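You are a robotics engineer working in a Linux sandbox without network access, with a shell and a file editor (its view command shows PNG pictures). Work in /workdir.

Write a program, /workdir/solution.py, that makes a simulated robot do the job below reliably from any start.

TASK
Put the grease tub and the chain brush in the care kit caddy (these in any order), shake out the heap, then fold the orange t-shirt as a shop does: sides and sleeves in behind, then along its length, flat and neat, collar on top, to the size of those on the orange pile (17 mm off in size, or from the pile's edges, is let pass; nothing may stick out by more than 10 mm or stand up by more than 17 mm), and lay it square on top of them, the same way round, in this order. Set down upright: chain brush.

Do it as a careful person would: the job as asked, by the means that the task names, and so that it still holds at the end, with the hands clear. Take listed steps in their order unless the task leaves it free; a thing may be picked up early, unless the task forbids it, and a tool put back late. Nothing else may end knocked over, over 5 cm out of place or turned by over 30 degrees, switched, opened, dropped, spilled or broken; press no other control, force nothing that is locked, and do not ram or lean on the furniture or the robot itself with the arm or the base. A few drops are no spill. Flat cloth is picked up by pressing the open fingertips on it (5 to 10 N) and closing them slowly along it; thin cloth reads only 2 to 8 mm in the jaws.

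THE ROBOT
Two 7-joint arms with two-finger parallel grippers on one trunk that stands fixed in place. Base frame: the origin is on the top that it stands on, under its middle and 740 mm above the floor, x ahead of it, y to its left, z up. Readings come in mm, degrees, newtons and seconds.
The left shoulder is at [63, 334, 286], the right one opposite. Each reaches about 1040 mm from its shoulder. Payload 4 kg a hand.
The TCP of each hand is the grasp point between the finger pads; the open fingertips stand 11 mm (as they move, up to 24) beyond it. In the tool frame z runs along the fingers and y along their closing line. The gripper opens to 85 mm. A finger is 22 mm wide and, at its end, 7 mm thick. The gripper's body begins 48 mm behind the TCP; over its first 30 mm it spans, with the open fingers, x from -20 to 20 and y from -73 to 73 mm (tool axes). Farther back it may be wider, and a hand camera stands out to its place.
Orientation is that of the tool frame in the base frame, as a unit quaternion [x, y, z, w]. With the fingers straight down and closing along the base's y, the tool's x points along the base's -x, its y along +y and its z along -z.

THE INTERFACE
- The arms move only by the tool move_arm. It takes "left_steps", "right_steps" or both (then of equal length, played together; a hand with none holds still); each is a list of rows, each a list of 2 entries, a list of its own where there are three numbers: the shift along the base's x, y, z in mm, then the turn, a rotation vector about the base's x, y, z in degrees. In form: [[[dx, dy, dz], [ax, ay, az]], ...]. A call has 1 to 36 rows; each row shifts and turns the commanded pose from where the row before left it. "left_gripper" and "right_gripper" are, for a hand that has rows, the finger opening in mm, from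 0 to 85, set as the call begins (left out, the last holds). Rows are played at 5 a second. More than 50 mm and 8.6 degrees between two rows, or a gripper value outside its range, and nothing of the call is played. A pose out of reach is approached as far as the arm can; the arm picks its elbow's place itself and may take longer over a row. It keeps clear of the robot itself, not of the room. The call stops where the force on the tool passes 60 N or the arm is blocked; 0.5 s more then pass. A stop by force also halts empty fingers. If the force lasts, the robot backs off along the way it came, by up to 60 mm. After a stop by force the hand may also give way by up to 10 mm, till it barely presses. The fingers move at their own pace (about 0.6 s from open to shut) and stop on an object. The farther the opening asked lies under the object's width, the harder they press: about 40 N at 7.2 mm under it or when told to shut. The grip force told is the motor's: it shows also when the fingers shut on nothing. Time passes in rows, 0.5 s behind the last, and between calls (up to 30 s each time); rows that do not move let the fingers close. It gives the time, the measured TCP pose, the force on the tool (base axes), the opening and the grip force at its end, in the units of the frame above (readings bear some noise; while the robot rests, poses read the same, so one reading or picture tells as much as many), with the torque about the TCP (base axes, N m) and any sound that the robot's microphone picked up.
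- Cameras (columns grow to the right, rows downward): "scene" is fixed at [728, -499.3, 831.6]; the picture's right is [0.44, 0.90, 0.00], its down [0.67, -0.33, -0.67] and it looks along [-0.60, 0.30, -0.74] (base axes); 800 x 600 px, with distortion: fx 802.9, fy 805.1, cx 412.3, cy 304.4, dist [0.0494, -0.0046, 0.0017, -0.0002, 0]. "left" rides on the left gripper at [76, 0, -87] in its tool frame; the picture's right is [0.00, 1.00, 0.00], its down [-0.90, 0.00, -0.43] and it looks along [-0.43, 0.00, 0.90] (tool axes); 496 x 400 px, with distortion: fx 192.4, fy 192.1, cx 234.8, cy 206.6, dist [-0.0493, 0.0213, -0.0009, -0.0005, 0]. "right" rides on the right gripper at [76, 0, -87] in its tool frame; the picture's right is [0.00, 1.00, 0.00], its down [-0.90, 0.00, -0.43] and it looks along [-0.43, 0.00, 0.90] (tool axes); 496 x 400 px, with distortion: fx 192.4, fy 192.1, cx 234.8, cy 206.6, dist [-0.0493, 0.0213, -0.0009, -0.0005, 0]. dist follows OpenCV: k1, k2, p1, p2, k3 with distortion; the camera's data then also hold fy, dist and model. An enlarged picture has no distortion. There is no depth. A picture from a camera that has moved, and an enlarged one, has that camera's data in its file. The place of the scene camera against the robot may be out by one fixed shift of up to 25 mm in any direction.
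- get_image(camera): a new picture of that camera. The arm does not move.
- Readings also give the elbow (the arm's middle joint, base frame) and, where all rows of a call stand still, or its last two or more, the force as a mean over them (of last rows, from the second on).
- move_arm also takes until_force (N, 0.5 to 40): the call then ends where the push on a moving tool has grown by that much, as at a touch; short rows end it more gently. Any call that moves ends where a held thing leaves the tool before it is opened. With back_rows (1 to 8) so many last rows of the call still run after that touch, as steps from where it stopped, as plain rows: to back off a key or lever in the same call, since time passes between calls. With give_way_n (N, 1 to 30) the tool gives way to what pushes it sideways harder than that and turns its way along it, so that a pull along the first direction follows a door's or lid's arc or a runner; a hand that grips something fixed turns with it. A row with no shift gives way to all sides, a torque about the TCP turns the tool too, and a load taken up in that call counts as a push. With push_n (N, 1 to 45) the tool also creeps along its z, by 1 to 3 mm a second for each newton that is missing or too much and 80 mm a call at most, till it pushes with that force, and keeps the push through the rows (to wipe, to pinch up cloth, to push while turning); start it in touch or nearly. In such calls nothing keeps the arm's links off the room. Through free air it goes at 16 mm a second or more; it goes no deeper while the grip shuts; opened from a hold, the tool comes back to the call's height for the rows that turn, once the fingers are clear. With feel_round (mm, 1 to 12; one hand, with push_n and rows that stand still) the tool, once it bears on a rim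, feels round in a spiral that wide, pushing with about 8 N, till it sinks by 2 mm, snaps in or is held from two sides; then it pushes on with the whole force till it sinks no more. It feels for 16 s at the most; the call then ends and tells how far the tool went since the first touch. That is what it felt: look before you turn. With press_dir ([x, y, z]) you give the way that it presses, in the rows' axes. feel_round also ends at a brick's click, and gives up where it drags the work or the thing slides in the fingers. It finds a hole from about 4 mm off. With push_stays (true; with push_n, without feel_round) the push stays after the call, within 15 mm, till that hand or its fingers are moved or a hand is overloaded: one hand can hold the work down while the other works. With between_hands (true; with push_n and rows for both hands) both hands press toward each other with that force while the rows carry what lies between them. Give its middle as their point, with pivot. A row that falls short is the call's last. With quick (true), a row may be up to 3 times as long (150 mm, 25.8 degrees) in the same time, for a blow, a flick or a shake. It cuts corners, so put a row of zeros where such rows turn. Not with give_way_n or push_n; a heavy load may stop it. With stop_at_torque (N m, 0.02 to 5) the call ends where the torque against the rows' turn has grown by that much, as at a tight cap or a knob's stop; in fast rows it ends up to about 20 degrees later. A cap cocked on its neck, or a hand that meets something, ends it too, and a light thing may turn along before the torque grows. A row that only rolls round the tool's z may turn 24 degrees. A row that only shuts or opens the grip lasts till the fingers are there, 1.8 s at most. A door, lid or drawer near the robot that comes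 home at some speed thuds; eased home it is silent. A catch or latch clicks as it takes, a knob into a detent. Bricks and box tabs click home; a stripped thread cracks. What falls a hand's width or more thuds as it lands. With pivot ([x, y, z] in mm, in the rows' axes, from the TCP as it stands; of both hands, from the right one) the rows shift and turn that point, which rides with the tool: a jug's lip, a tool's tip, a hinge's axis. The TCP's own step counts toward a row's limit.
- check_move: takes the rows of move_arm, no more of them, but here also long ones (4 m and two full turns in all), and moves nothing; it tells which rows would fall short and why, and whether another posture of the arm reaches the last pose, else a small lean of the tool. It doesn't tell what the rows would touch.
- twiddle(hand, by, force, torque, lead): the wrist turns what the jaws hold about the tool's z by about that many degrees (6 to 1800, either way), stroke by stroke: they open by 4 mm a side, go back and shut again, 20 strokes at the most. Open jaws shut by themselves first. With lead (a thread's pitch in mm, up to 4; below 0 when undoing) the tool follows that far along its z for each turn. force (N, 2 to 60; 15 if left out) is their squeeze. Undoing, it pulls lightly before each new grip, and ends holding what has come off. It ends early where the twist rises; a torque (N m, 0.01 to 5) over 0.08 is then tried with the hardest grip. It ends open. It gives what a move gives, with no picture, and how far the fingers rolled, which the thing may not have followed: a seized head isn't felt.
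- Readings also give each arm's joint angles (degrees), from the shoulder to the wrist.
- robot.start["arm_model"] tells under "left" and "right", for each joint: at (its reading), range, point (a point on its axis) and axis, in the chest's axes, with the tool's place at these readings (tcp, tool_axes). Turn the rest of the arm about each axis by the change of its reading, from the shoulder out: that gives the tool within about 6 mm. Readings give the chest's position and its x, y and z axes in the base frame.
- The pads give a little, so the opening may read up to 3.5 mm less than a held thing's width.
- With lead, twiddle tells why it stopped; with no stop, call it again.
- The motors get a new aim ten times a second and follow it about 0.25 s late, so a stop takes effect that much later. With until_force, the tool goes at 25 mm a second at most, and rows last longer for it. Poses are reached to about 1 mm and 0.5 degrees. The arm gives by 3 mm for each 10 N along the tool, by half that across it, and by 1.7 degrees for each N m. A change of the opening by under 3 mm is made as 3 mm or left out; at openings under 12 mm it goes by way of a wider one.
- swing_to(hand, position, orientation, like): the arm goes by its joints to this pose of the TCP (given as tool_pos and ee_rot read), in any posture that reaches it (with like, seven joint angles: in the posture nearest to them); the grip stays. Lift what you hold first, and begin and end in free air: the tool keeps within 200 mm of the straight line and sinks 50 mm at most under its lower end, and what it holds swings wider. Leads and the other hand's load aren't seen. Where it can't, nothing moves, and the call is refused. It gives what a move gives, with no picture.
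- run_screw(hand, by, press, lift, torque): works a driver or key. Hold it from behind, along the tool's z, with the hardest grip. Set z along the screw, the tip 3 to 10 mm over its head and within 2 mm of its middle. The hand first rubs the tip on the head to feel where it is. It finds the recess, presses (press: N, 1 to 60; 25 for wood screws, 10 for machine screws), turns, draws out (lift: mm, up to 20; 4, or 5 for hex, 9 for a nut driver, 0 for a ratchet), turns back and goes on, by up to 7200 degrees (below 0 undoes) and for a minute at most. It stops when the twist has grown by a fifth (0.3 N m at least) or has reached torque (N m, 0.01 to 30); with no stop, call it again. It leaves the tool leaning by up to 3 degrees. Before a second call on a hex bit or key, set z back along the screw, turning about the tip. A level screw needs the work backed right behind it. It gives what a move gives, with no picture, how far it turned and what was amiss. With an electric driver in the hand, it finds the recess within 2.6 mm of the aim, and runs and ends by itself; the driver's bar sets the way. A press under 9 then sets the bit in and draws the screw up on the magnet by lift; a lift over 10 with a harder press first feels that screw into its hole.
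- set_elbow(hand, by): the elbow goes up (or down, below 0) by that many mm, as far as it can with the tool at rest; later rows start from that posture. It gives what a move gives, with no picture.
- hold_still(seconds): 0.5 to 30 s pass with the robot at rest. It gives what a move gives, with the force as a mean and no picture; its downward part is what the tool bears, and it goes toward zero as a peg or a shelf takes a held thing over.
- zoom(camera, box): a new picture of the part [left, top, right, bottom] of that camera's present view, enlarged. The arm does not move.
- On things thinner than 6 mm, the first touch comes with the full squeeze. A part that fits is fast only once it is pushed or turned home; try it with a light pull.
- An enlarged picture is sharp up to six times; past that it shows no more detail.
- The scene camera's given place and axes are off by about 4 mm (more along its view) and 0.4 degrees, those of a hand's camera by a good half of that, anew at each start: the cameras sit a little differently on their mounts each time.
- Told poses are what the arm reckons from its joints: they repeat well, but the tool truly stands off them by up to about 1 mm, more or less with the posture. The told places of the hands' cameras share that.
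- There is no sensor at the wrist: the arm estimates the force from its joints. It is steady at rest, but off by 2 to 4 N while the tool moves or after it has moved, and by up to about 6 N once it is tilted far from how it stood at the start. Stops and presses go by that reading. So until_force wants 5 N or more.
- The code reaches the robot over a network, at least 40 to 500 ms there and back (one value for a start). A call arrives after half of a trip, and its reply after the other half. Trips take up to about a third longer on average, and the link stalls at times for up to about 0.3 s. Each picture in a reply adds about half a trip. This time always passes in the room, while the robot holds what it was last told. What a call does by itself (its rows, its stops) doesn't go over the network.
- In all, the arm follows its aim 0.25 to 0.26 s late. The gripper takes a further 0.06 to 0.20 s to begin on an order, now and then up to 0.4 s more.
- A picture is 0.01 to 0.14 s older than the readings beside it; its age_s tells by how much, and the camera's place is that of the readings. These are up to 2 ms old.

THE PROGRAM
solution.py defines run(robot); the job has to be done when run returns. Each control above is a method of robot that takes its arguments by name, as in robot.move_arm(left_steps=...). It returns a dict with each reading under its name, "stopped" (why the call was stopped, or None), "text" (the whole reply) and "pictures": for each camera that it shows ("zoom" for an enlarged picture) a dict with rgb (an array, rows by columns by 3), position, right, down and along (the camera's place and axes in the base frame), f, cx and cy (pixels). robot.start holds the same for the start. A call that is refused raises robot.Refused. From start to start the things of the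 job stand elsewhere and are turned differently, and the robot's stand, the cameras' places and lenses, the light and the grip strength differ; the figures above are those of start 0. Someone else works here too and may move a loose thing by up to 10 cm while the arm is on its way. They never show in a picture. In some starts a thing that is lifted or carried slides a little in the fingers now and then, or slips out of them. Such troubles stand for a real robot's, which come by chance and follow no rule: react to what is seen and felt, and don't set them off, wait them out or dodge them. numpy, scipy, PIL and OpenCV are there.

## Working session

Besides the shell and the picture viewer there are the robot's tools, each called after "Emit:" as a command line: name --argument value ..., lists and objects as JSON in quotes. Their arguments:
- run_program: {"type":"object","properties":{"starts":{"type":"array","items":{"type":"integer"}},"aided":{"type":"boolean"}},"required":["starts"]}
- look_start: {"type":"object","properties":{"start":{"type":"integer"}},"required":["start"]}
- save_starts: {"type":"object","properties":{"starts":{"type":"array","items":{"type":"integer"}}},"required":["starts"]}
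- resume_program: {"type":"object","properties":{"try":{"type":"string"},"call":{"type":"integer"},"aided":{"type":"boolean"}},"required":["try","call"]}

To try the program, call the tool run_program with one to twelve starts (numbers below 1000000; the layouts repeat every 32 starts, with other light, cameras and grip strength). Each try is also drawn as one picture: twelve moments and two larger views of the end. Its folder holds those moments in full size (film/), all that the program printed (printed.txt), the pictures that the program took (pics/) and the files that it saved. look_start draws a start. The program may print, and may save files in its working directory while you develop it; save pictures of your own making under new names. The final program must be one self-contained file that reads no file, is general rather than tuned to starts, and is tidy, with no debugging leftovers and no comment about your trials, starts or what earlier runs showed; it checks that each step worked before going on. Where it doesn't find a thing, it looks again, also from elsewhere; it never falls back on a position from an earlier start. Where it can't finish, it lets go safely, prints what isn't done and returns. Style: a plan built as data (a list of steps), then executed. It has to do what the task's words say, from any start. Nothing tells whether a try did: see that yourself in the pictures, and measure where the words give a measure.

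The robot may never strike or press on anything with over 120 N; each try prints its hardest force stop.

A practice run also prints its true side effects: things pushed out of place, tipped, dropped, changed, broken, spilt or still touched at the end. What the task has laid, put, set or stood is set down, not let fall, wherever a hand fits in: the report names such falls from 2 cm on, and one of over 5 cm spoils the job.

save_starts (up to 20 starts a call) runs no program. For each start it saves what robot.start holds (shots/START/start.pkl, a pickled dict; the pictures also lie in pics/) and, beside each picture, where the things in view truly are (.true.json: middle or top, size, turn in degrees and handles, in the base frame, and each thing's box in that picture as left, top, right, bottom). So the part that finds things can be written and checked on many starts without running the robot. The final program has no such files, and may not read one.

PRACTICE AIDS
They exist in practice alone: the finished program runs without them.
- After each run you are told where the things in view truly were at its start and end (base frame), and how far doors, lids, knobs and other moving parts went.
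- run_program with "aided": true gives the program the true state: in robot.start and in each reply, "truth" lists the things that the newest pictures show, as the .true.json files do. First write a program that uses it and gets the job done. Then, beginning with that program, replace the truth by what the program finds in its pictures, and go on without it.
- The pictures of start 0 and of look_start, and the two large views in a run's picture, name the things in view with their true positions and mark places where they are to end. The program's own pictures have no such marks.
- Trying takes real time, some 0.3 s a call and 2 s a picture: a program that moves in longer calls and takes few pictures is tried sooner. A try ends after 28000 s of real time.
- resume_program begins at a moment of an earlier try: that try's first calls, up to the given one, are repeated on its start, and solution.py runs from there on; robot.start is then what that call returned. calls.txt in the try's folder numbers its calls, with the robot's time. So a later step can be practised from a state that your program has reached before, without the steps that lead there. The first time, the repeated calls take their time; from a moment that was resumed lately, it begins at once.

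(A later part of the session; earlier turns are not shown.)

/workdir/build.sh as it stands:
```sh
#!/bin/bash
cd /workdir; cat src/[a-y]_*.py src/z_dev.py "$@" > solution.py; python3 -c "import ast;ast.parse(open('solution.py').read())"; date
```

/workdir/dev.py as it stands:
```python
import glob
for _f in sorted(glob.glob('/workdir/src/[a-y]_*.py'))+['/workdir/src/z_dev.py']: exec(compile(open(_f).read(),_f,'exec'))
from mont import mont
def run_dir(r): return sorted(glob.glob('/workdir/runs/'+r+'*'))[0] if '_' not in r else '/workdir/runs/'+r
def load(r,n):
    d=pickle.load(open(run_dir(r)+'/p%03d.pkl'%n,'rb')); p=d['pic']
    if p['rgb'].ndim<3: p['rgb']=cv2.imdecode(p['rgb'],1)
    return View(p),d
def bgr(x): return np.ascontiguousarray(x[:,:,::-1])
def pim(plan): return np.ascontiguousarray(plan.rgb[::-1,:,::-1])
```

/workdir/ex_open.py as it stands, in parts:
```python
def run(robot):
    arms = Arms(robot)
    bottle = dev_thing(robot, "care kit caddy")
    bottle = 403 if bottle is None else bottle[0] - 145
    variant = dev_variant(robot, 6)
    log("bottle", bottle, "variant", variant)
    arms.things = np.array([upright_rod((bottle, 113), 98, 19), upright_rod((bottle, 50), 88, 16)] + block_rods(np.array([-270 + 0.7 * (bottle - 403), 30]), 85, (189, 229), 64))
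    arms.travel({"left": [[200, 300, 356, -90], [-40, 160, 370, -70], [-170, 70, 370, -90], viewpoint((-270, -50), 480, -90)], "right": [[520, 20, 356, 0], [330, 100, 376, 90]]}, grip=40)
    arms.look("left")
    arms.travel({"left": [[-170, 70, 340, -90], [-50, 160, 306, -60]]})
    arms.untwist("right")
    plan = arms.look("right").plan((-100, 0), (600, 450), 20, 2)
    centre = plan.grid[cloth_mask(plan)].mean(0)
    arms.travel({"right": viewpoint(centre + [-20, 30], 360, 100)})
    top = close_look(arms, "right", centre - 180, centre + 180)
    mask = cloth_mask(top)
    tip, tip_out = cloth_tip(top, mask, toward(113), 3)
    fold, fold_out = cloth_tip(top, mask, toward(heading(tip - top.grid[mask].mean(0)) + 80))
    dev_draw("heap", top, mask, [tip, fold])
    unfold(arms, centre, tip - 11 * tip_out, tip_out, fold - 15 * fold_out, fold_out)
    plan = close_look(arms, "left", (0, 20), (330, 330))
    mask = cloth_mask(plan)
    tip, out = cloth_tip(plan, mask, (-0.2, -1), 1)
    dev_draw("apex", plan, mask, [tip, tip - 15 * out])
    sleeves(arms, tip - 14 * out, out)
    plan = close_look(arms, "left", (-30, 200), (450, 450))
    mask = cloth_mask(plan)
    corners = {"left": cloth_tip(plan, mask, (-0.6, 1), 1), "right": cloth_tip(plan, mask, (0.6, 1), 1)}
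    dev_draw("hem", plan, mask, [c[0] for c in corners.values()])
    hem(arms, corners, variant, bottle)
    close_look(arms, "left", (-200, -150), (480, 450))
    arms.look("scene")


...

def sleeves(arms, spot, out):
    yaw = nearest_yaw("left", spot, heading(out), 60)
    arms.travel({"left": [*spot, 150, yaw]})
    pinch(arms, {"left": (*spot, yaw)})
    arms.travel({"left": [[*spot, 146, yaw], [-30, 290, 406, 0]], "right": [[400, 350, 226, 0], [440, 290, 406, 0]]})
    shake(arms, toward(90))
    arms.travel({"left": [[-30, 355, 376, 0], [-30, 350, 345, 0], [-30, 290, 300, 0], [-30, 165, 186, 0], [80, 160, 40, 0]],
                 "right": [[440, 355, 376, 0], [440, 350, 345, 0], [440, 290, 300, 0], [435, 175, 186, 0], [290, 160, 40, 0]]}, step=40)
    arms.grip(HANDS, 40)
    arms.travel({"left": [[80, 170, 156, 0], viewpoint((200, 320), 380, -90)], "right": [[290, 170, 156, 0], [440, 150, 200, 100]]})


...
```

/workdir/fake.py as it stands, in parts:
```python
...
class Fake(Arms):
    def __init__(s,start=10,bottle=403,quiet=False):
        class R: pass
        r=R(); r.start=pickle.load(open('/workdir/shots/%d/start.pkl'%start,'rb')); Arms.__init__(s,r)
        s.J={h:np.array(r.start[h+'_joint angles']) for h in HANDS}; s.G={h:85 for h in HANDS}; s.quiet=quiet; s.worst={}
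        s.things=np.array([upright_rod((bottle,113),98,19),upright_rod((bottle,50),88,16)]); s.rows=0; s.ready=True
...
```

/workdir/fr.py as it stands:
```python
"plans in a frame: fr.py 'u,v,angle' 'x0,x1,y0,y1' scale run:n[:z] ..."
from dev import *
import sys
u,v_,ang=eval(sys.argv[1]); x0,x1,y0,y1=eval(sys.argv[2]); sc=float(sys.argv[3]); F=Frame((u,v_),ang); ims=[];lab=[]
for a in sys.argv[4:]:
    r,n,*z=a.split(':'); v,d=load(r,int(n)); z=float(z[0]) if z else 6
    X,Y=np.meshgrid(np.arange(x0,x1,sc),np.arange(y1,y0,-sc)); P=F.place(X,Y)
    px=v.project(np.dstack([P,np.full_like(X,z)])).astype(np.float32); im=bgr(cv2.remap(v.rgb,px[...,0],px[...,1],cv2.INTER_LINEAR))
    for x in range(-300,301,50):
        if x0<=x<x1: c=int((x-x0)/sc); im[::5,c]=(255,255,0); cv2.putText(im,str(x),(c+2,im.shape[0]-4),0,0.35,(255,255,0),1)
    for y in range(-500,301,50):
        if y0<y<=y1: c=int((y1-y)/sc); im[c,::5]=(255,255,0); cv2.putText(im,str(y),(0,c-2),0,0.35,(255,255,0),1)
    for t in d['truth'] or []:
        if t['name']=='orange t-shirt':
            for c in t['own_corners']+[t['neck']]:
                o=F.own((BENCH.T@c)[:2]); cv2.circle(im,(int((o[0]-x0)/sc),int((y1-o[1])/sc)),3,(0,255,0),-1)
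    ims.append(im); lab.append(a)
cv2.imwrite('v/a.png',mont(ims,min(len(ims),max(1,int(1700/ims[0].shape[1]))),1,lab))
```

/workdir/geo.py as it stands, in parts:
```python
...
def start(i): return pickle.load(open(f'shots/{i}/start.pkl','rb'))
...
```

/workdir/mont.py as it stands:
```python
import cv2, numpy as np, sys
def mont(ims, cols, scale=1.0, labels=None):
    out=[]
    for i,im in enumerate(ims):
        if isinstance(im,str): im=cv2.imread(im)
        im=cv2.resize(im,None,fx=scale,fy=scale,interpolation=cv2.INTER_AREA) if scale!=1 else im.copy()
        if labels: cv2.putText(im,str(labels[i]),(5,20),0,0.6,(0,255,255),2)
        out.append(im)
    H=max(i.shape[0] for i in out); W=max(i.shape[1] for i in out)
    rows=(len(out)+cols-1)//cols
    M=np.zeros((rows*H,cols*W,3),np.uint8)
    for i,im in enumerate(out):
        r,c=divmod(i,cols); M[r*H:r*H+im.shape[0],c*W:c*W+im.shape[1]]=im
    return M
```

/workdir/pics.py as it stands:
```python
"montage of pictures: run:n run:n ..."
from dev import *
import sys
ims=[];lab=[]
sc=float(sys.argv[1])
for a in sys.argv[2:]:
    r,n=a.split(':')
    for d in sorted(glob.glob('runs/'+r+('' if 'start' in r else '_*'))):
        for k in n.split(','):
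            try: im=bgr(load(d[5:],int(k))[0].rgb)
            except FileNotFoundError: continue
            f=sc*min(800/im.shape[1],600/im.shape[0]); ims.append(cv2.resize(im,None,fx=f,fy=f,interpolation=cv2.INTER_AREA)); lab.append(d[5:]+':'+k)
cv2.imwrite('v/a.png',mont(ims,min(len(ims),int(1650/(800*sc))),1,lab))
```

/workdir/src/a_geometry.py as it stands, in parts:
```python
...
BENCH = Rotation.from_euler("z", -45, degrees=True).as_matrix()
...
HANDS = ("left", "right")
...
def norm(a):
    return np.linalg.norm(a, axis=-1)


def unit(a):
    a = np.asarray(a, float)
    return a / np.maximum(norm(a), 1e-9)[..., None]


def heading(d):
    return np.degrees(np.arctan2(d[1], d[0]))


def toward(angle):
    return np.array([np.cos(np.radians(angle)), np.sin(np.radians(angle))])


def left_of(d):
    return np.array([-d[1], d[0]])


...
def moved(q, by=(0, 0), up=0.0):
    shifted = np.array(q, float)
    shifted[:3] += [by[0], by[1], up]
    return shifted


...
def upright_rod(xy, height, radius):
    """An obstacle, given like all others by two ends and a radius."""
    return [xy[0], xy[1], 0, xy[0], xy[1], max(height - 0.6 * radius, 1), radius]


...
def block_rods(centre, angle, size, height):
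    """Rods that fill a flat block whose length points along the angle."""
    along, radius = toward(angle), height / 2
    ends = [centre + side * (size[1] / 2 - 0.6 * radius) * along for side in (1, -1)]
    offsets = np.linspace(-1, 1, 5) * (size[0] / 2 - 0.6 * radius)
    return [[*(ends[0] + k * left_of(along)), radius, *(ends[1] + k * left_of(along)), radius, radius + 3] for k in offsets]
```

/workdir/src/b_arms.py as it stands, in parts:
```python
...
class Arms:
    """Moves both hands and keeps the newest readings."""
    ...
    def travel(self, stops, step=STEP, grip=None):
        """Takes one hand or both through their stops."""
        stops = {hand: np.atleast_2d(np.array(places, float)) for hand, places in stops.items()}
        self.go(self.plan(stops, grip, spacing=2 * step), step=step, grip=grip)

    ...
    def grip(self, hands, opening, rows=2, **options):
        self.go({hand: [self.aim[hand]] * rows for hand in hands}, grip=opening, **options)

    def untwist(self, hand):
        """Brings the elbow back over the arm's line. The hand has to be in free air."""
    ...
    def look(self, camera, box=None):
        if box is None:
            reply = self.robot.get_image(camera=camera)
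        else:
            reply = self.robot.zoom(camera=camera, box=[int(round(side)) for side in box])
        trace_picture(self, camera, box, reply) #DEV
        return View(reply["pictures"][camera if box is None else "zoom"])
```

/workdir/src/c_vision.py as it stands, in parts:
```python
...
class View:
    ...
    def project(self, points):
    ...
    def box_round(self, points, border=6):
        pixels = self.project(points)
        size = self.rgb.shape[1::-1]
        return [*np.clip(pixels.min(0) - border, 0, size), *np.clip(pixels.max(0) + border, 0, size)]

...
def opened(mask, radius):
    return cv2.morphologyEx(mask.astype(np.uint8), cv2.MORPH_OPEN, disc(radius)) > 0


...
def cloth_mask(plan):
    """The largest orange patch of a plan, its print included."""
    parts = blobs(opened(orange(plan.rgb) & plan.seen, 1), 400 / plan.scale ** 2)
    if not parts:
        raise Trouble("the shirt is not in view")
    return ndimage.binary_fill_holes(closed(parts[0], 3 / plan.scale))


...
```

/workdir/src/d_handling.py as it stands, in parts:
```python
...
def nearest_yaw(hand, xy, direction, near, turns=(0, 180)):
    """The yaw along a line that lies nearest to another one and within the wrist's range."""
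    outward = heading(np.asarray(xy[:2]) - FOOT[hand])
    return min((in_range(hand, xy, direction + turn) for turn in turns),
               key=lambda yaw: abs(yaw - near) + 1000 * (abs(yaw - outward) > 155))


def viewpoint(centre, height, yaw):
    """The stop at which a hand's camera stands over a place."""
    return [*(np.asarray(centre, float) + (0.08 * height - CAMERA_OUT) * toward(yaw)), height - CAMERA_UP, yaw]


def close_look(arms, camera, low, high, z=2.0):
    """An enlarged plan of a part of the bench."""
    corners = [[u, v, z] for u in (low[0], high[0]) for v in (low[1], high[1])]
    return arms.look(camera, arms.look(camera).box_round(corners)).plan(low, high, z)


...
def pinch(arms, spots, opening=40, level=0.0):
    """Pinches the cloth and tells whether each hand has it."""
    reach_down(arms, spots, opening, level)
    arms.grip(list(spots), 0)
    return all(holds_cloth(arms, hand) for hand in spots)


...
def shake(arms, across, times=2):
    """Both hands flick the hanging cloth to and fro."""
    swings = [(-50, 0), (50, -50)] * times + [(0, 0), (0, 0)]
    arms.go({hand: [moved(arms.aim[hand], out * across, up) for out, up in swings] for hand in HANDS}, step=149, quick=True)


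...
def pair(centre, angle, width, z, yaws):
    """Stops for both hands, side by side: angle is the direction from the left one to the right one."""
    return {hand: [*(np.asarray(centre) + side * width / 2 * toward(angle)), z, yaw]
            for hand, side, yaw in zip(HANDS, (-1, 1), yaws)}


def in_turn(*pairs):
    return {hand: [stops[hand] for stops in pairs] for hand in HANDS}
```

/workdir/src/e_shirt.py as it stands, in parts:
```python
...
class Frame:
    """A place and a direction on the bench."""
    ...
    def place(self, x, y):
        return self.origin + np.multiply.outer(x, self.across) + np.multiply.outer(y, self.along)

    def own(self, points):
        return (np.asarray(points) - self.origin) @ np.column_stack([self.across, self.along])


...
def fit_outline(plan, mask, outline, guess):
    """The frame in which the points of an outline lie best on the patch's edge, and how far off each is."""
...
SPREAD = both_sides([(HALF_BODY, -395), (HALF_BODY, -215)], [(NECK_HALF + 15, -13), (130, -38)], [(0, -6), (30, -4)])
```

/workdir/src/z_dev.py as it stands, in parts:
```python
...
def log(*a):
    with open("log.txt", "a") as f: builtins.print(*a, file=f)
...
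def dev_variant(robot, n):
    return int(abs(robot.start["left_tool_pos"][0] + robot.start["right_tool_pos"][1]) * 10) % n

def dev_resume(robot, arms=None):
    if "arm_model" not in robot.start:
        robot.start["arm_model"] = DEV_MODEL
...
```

View /workdir/v/a.png

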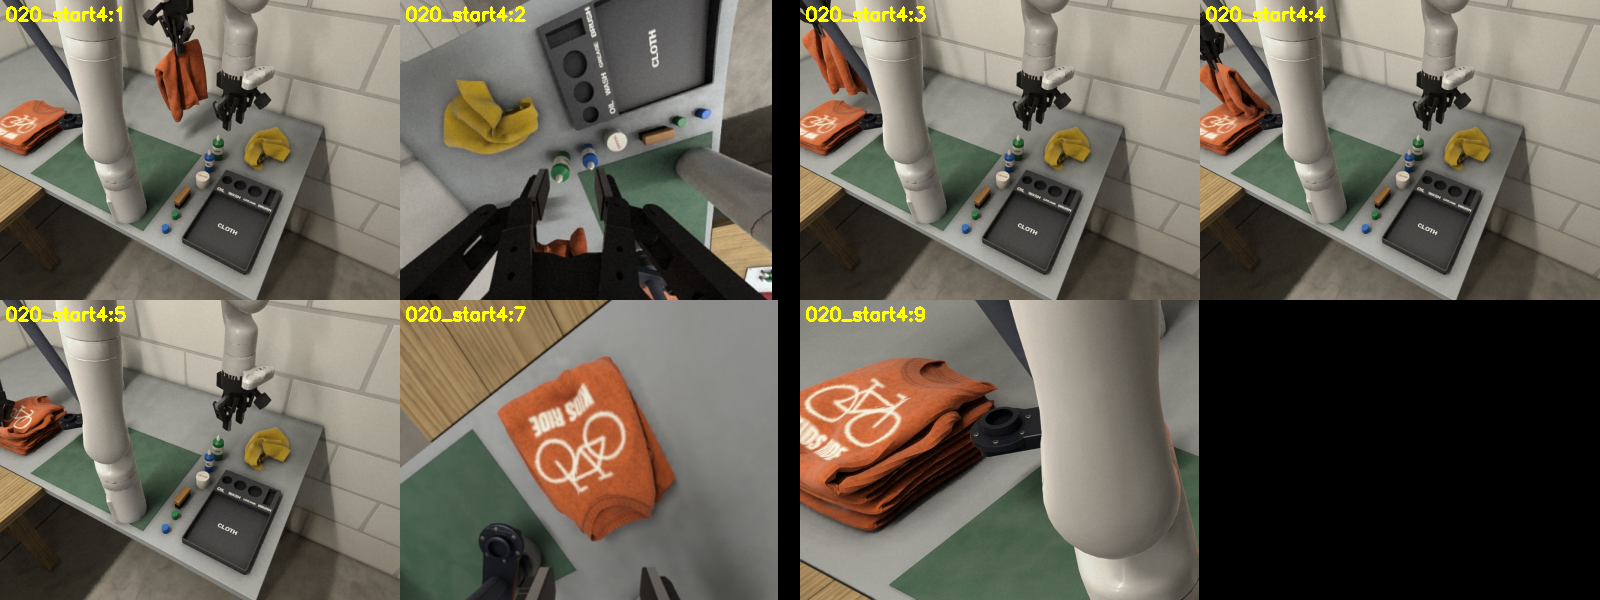

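```bash
cd /workdir && python3 fr.py " -250,-83,92" "-150,150,-160,160" 0.55 018_start4:1:55 020_start4:7:78; python3 - <<'E'
from dev import *
v,d=load('020_start4',7)
F=Frame((-250,-83),92)
for t in d['truth']:
    if t['name']=='orange t-shirt': print(t, F.own((np.array(t['corners'])@BENCH)[:,:2]).round())
a=cv2.imread('v/a.png'); b=bgr(load('020_start4',9)[0].rgb); b=cv2.resize(b,None,fx=a.shape[0]/b.shape[0],fy=a.shape[0]/b.shape[0])[:,:520]
cv2.imwrite('v/a.png',np.hstack([a,b]))
E
```

```text
{'name': 'orange t-shirt', 'centre': [-244.0, 96.0, 80.0], 'corners': [[-105.0, 140.0, 62.0], [-171.0, 223.0, 66.0], [-352.0, 100.0, 73.0], [-260.0, -23.0, 83.0]], 'top_z': 106.0, 'own_corners': [[-222.0, 206.0, 66.0], [-161.0, 116.0, 75.0], [-200.0, 58.0, 81.0], [-282.0, 116.0, 82.0]], 'lies_open': 0.25, 'neck': [-142.0, 179.0, 64.0]} [[ -80.  105.]
 [  24.  121.]
 [  73.  -93.]
 [ -78. -120.]]
```

View /workdir/v/a.png

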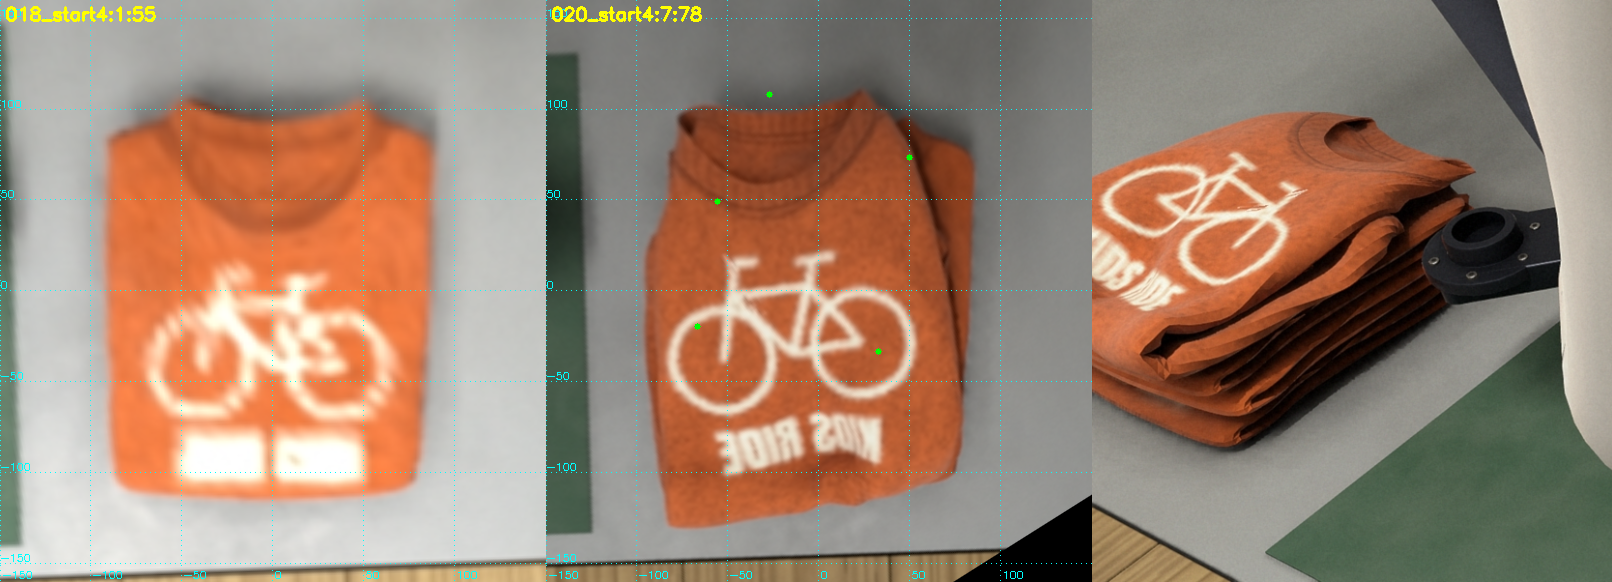

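```bash
cd /workdir && cat > exc.py <<'E'


def survey(arms, frame, y=-220, height=520):
    centre = frame.place(0, y)
    arms.travel({"left": [moved(arms.aim["left"][:4], up=90), viewpoint(centre, height, -90)],
                 "right": [moved(arms.aim["right"][:4], up=130), [430, -40, 260, 20]]}, grip=40)
    plan = close_look(arms, "left", (-170, -100), (470, 450), 6)
    return plan, cloth_mask(plan)


def begin(robot):
    dev_resume(robot)
    arms = Arms(robot)
    arms.things = np.array([upright_rod((403, 113), 98, 19), upright_rod((403, 50), 88, 16)] + block_rods(np.array([-250, -80]), 92, (189, 229), 64))
    return arms
E
cat > ex4.py <<'E'


def run(robot):
    arms = begin(robot)
    f = Frame((356, 142), -16.2)
    ly, ry = f.angle, f.angle + 90
    spots = {"left": (*f.place(112, -125), ly), "right": (*f.place(-118, -125), ry)}
    arms.travel({"left": [[*spots["left"][:2], 120, ly]], "right": [[330, 0, 220, 50], [*spots["right"][:2], 120, ry]]})
    log(pinch(arms, spots, 34))
    arms.travel({"left": [*f.place(105, -125), 95, ly], "right": [*f.place(-112, -125), 85, ry]}, step=25)
    scene = arms.look("scene")
    arms.look("scene", scene.box_round([[u, v, z] for u in (100, 380) for v in (-50, 400) for z in (0, 120)]))
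    arms.look("left")
    arms.travel({"left": [[*f.place(112, -125), 70, ly], [*f.place(55, -125), 14, ly]], "right": [[*f.place(-118, -125), 50, ry], [*f.place(-118, -125), 6, ry]]}, step=20)
    arms.grip(HANDS, 34)
    survey(arms, f)
E
./build.sh exc.py ex4.py
```

```text
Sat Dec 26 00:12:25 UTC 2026
```

Emit:
resume_program --try "018_start4" --call 47 --aided true

```text
start 4: the program ran to its end; ended at 130 s after 12 calls; force stops 0; side effects: none; picture: runs/021_start4/film.png
truly, at the start (base frame, mm): grease tub middle [284.0, -301.0, 19.0], turned -38.0 degrees; care kit caddy top [304.0, -471.0, 4.0], turned -45.0 degrees; chain brush middle [210.0, -347.0, 18.0], turned -47.0 degrees; orange t-shirt middle [338.0, 0.0, 22.0], its own corners (two of the hem, then the upper outer ends) [[293.0, 32.0, 3.0], [346.0, 0.0, 2.0], [302.0, -59.0, 1.0], [416.0, 96.0, 2.0]], the middle of its top edge [392.0, -21.0, 2.0], 22% lying open; care kit caddy middle [334.0, -441.0, 11.0], turned -45.0 degrees; wash bottle middle [364.0, -206.0, 49.0], turned -45.0 degrees; yellow polishing cloth middle [517.0, -226.0, 16.0], its own corners [[541.0, -240.0, 1.0], [475.0, -301.0, 1.0], [583.0, -285.0, 48.0], [618.0, -148.0, 1.0]], 27% lying open; oil bottle middle [320.0, -250.0, 44.0], turned -45.0 degrees
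truly, at the end (base frame, mm): grease tub middle [284.0, -301.0, 19.0], turned -38.0 degrees; care kit caddy top [304.0, -471.0, 4.0], turned -45.0 degrees; chain brush middle [210.0, -347.0, 18.0], turned -47.0 degrees; orange t-shirt middle [250.0, 20.0, 9.0], its own corners (two of the hem, then the upper outer ends) [[26.0, 128.0, 12.0], [304.0, 270.0, 13.0], [413.0, 30.0, 8.0], [155.0, -119.0, 3.0]], the middle of its top edge [340.0, -115.0, 2.0], 75% lying open; oil bottle middle [320.0, -250.0, 44.0], turned -45.0 degrees; wash bottle middle [364.0, -206.0, 49.0], turned -45.0 degrees; bottle cap middle [177.0, -392.0, 10.0], turned -45.0 degrees; care kit caddy middle [334.0, -441.0, 11.0], turned -45.0 degrees; bottle cap middle [144.0, -426.0, 10.0], turned -45.0 degrees; yellow polishing cloth middle [517.0, -226.0, 16.0], its own corners [[541.0, -240.0, 1.0], [475.0, -301.0, 1.0], [583.0, -285.0, 48.0], [618.0, -148.0, 1.0]], 27% lying open
```

```bash
cd /workdir; d=$(basename $(ls -d runs/021*)); grep -v "^#[0-9]* [lr] *[0-9]* r.*gap 40" runs/$d/log.txt | cut -c1-130; python3 fr.py 356,142,-16.2 "-260,260,-470,30" 1.1 $d:5; cp v/a.png v/b.png; python3 pics.py 0.75 $d:2; python3 -c "
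import cv2,numpy as np
a=cv2.imread('v/a.png');b=cv2.imread('v/b.png');h=min(len(a),len(b));cv2.imwrite('v/a.png',np.hstack([a[:h],b[:h]]))"
```

```text
#1 r 16 r  4 t112.2 [204, 64, 121, 73, 0, 0] e0.9 F [0, 1, -1] gap 39.5  sw-5 q7 -40 
#2 l  5 r  3 t113.9 [267, 284, 2, -16, 0, 0] e2.0 F [-1, 0, 4] gap 33.6  sw-7 q7 30 
#2 r  5 r  3 t113.9 [202, 64, 4, 73, 0, 0] e4.3 F [-1, -1, 13] gap 34.4  sw-4 q7 -55 
#3 l  2 r 35 t119.7 [268, 284, 2, -16, 0, 0] e3.0 F [1, 0, 6] gap 4.0  sw-7 q7 30 
#3 r  2 r 35 t119.7 [202, 66, 5, 74, 0, 1] e5.9 F [-2, 2, 14] gap 3.6  sw-4 q7 -55 
True
#4 l  4 r  8 t121.3 [265, 278, 95, -16, 0, 0] e0.5 F [0, 0, -1] gap 3.6  sw-8 q7 27 
#4 r  4 r  8 t121.3 [205, 69, 86, 74, 0, 0] e0.8 F [-1, 0, -2] gap 3.6  sw-7 q7 -45 
#5 pic 1 scene  [[-64, 106, 12], [16, 407, 13], [269, 313, 8], [198, 34, 41], [290, 174, 8]] open 0.69 top 108.0
#6 pic 2 scene zoom [[-64, 106, 12], [16, 407, 13], [269, 313, 8], [198, 35, 41], [289, 173, 8]] open 0.69 top 108.0
#7 pic 3 left  [[-64, 106, 12], [16, 407, 13], [269, 313, 8], [199, 35, 41], [289, 173, 8]] open 0.69 top 108.0
#8 l  6 r  8 t123.8 [250, 230, 14, -16, 0, 0] e1.2 F [-1, -1, -1] gap 3.6  sw-7 q7 23 
#8 r  6 r  8 t123.8 [203, 63, 7, 74, 0, 0] e1.0 F [-1, 1, 2] gap 3.6  sw-5 q7 -55 
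#9 l  2 r  7 t126.0 [250, 229, 14, -16, 0, 0] e1.2 F [-1, -1, -1] gap 33.6  sw-7 q7 23 
#9 r  2 r  7 t126.0 [202, 64, 5, 74, 0, 0] e1.2 F [0, 0, 2] gap 34.4  sw-4 q7 -55 
#10 l 16 r  7 t130.0 [144, 238, 410, -90, 0, 0] e1.3 F [1, 0, -1] gap 39.5  sw0 q7 84 
#11 pic 4 left  [[-72, 109, 12], [24, 406, 13], [271, 313, 8], [194, 25, 3], [322, 159, 2]] open 0.75 top 41.0
#12 pic 5 left zoom [[-72, 109, 12], [24, 406, 13], [271, 313, 8], [194, 25, 3], [322, 159, 2]] open 0.75 top 41.0
```

View /workdir/v/a.png

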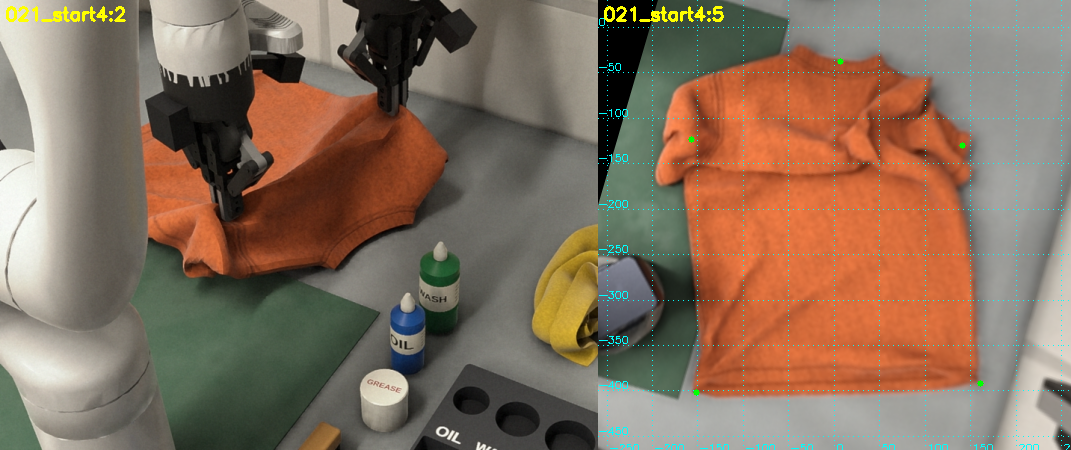

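```bash
cd /workdir && python3 - <<'E'
from dev import *
def corners(d):
    t=[t for t in d['truth'] if t['name']=='orange t-shirt'][0]
    return np.array([BENCH.T@c for c in t['own_corners']+[t['neck']]])
for r in sorted(glob.glob('runs/018_*')):
    if r.endswith('t0'): continue
    out=r[9:].ljust(8)+open(r+'/log.txt').readline().split()[-1]
    c=corners(load(r[5:],8)[1]); out+='  rel '+str(np.round(c[2:4]).astype(int).tolist())
    for n in (9,10,12):
        c=corners(load(r[5:],n)[1]); x=unit(c[1,:2]-c[0,:2]); back=-left_of(x)
        if n<12: o=[[ (p[:2]-c[4,:2])@x, -(p[2]-c[4,2]), (p[:2]-c[4,:2])@back] for p in c[2:4]]
        else: o=[[ (p[:2]-c[4,:2])@x, (p[:2]-c[4,:2])@back, p[2]] for p in c[2:4]]
        out+=' | '+' '.join('%4d %4d %4d,'%tuple(k) for k in o)
    print(out)
E
python3 - <<'E'
import sys; sys.path.insert(0,'/workdir')
from dev import *
ims=[];lab=[]
for r in ('018_start2','018_start4','018_start15','018_start1'):
    for n in (9,10):
        v,d=load(r,n); t=[t for t in d['truth'] if t['name']=='orange t-shirt'][0]
        c=np.array([BENCH.T@c for c in t['own_corners'][2:]+[t['neck']]]); p=v.project(c); m=p.mean(0).astype(int)
        im=bgr(v.rgb); im=cv2.getRectSubPix(im,(270,170),(float(m[0]),float(m[1]-25))); ims.append(cv2.resize(im,None,fx=1.5,fy=1.5,interpolation=cv2.INTER_CUBIC)); lab.append(r[9:]+':%d'%n)
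cv2.imwrite('/workdir/v/a.png',mont(ims,4,1,lab))
E
```

```text
start1  0  rel [[61, 151, 41], [303, 163, 59]] |  180  -65  -13, -180  -72  -76, |  183  -66    8, -186  -72  -66, |  216 -135    1, -189 -119    3,
start11 4  rel [[72, 171, 56], [298, 169, 46]] |  177  -82  -10, -195  -74  -34, |  189  -82  -13, -201  -74  -32, |  178 -152   10, -206 -134    9,
start15 1  rel [[67, 155, 50], [284, 136, 42]] |  219  -86  -67, -149  -67  -92, |  187  -73   -8, -143  -75  -73, |  205 -112    1, -148 -137    3,
start2  3  rel [[55, 157, 36], [283, 182, 44]] |  171  -64  -24, -192 -101  -60, |  180  -64   -8, -197 -104  -46, |  196 -118    6, -188 -153   11,
start30 0  rel [[77, 159, 49], [270, 167, 57]] |  177  -79  -26, -166  -77  -96, |  178  -80  -14, -164  -84  -91, |  193 -123    8, -155 -146    3,
start4  2  rel [[71, 161, 51], [286, 163, 42]] |  167  -80  -85, -142  -80  -62, |  164  -78  -80, -130  -78  -67, |  159 -130    8, -150 -131    3,
start5  5  rel [[71, 156, 43], [296, 165, 49]] |  175  -70  -11, -160  -67    5, |  177  -62  -16, -175  -60  -12, |  218 -119   12, -179  -69   17,
```

View /workdir/v/a.png

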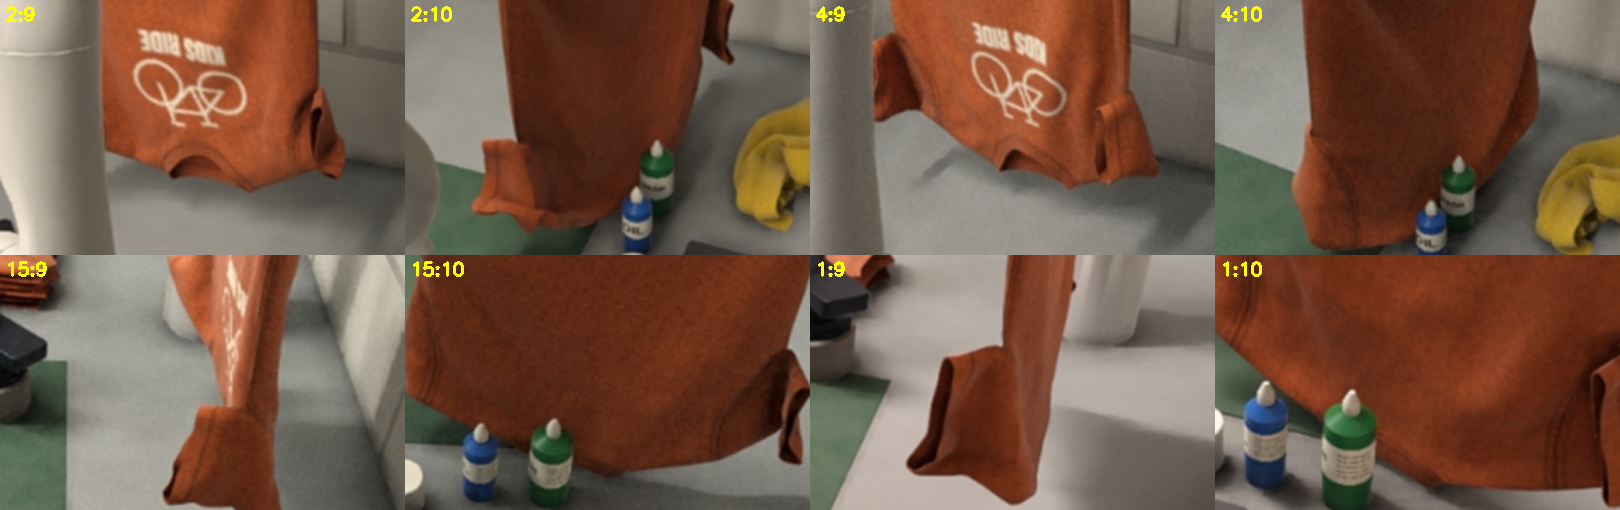

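```bash
cd /workdir && python3 - <<'E'
s=open('ex_open.py').read()
s=s[:s.index('def sleeves(')]
s=s.replace('dev_variant(robot, 6)','dev_variant(robot, 4)').replace("sleeves(arms, tip - 14 * out, out)","sleeves(arms, tip - 14 * out, out, variant, bottle)")
s=s.replace('''    close_look(arms, "left", (-200, -150), (480, 450))
    arms.look("scene")
''','''    frame = Frame((min(bottle - 40, 440), 135), -17)
    plan, mask = survey(arms, frame)
    frame, _ = fit_outline(plan, mask, SPREAD, frame)
    log("frame", frame.origin.round(), frame.angle)
    for side in (-1, 1):
        fold_side(arms, frame, plan, mask, side)
        plan, mask = survey(arms, frame)
''')
s=s.replace('''    arms.travel({"left": [[200, 300, 356, -90], [-40, 160, 370, -70], [-170, 70, 370, -90], viewpoint((-270, -50), 480, -90)], "right": [[520, 20, 356, 0], [330, 100, 376, 90]]}, grip=40)
    arms.look("left")
    arms.travel({"left": [[-170, 70, 340, -90], [-50, 160, 306, -60]]})
''','''    arms.travel({"left": [[200, 300, 356, -90], [-50, 180, 306, -60]], "right": [[520, 20, 356, 0], [330, 100, 376, 90]]}, grip=40)
''')
s+='''def sleeves(arms, spot, out, variant, bottle):
    yaw = nearest_yaw("left", spot, heading(out), 60)
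    arms.travel({"left": [*spot, 150, yaw]})
    pinch(arms, {"left": (*spot, yaw)})
    arms.travel({"left": [[*spot, 146, yaw], [-30, 290, 406, 0]], "right": [[400, 350, 226, 0], [440, 290, 406, 0]]})
    shake(arms, toward(90))
    ends = ([80, 160, 40, 0], [290, 160, 40, 0]) if variant in (1, 2) else ([-10, 195, 15, 0], [min(bottle, 410), 205, 15, 0])
    arms.travel({"left": [[-30, 355, 376, 0], [-30, 350, 345, 0], [-30, 290, 300, 0], [-30, 175, 186, 0], ends[0]],
                 "right": [[440, 355, 376, 0], [440, 350, 345, 0], [440, 290, 300, 0], [435, 185, 186, 0], ends[1]]}, step=40)
    arms.grip(HANDS, 40)
    arms.travel({"left": [moved(ends[0], up=120), viewpoint((200, 320), 380, -90)], "right": [moved(ends[1], up=140), [440, 150, 200, 100]]})


def hem(arms, corners, variant, bottle):
    along = unit(corners["right"][0] - corners["left"][0])
    spots = {hand: (*(corners[hand][0] + side * 12 * along - 1 * left_of(along)), heading(along) + yaw)
             for hand, side, yaw in (("left", 1, 0), ("right", -1, 180))}
    arms.travel({hand: [u, v, 130, yaw] for hand, (u, v, yaw) in spots.items()})
    arms.untwist("right")
    pinch(arms, spots, 32)
    width = 292
    mid = min(190, bottle - 215)
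    yaws = np.array([0, 180])
    arms.travel(in_turn(pair((mid, 340), 0, 285, 150, yaws), pair((mid, 300), 0, width, 480, yaws)))
    shake(arms, toward(90))
    if variant:
        low = 300 if variant == 1 else 350
        arms.travel(in_turn(pair((mid, 140), 0, width, 470, yaws), pair((mid, 150), 0, width, 410, yaws), pair((mid, 250), 0, width, low, yaws),
                            pair((mid, 360), 0, width, low + 10, yaws), pair((mid, 340), 0, width, 420, yaws), pair((mid, 280), 0, width, 480, yaws)), step=35)
    arms.look("scene")
    axis = -17
    a = toward(axis)
    end = np.array([np.interp(bottle, [353, 403, 503], [-42, -15, 60]), 243])
    turn = axis - 90
    s0 = 410
    arms.travel(in_turn(*[pair(c, t, width, 480, yaws + t) for c, t in
                          (((200, 230), -20), ((200, 230), -40), ((200, 220), -60), ((215, 210), -80), ((250, 190), -95))],
                        pair(end + (s0 - 60) * a, turn, width, 470, yaws + turn)))
    arms.travel(in_turn(pair(end + s0 * a, turn, width, 450, yaws + turn), pair(end + s0 * a, turn, width, 425, yaws + turn)), step=15)
    arms.look("scene")
    bow = left_of(a)
    arms.travel(in_turn(pair(end + (s0 - 110) * a, turn, width, 360, yaws + turn),
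                        pair(end + 140 * a + 15 * bow, turn, width, 225, yaws + turn),
                        pair(end + 30 * a + 10 * bow, turn, width, 80, yaws + turn),
                        pair(end - 12 * a, turn, width, 6, yaws + turn)), step=45)
    arms.grip(HANDS, 40)


def survey(arms, frame, y=-220, height=520):
    centre = frame.place(0, y)
    arms.travel({"left": [moved(arms.aim["left"][:4], up=110), moved(arms.aim["left"][:4], (30, 0), up=200), viewpoint(centre, height, -90)],
                 "right": [moved(arms.aim["right"][:4], up=110), moved(arms.aim["right"][:4], (30, 0), up=200), [430, -40, 260, 20]]}, grip=40)
    arms.untwist("left")
    arms.untwist("right")
    plan = close_look(arms, "left", (-170, -100), (500, 450), 6)
    return plan, cloth_mask(plan)


def turn_over(arms, targets, level, rise=0.85):
    starts = {hand: arms.aim[hand][:4].copy() for hand in targets}
    stops = {}
    for hand, (u, v, yaw) in targets.items():
        a, b = starts[hand], np.array([u, v, level, yaw])
        radius = norm(b[:2] - a[:2]) / 2
        stops[hand] = [moved(a + (b - a) * (1 - np.cos(t)) / 2, up=rise * radius * np.sin(t)) for t in np.linspace(0, np.pi, 7)[1:]]
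    arms.travel(stops, step=30)


def fold_side(arms, frame, plan, mask, side):
    own = frame.own(plan.grid[opened(mask, 3)]) * [side, 1]
    hem = np.percentile(own[(own[:, 0] > 120) & (own[:, 0] < 145), 1], 0.3)
    edge = own[abs(own[:, 1] - hem - 22) < 10, 0].max()
    upper = own[(own[:, 1] > -175)]
    score = upper @ [1, 0.15]
    tip = upper[score > score.max() - 3].mean(0)
    grips = {"left": (edge - 7, hem + 18), "right": (tip[0] - 7, tip[1])}
    log("grips", side, np.round(list(grips.values())).tolist())
    spots = {hand: (*frame.place(side * x, y), frame.angle) for hand, (x, y) in grips.items()}
    arms.travel({hand: [u, v, 150, yaw] for hand, (u, v, yaw) in spots.items()})
    pinch(arms, spots, 34)
    if tip[0] > 200 and tip[1] > -160:
        grips["right"] = (222, -146)
        arms.travel({"right": [*frame.place(side * 222, -146), 15, frame.angle]}, step=15)
    turn_over(arms, {hand: (*frame.place(side * (2 * 97 - x), y), frame.angle) for hand, (x, y) in grips.items()}, 10)
    arms.grip(HANDS, 30)
'''
open('ex.py','w').write(s)
import pickle
for k in range(32):
    st=pickle.load(open('/workdir/shots/%d/start.pkl'%k,'rb'))
    print(k,int(abs(st["left_tool_pos"][0]+st["right_tool_pos"][1])*10)%4,end='; ')
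E
./build.sh ex.py
```

```text
0 1; 1 0; 2 1; 3 3; 4 2; 5 1; 6 2; 7 1; 8 2; 9 3; 10 1; 11 0; 12 1; 13 3; 14 1; 15 3; 16 3; 17 1; 18 3; 19 0; 20 1; 21 3; 22 2; 23 2; 24 2; 25 0; 26 1; 27 3; 28 2; 29 2; 30 2; 31 3; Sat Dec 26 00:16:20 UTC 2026
```

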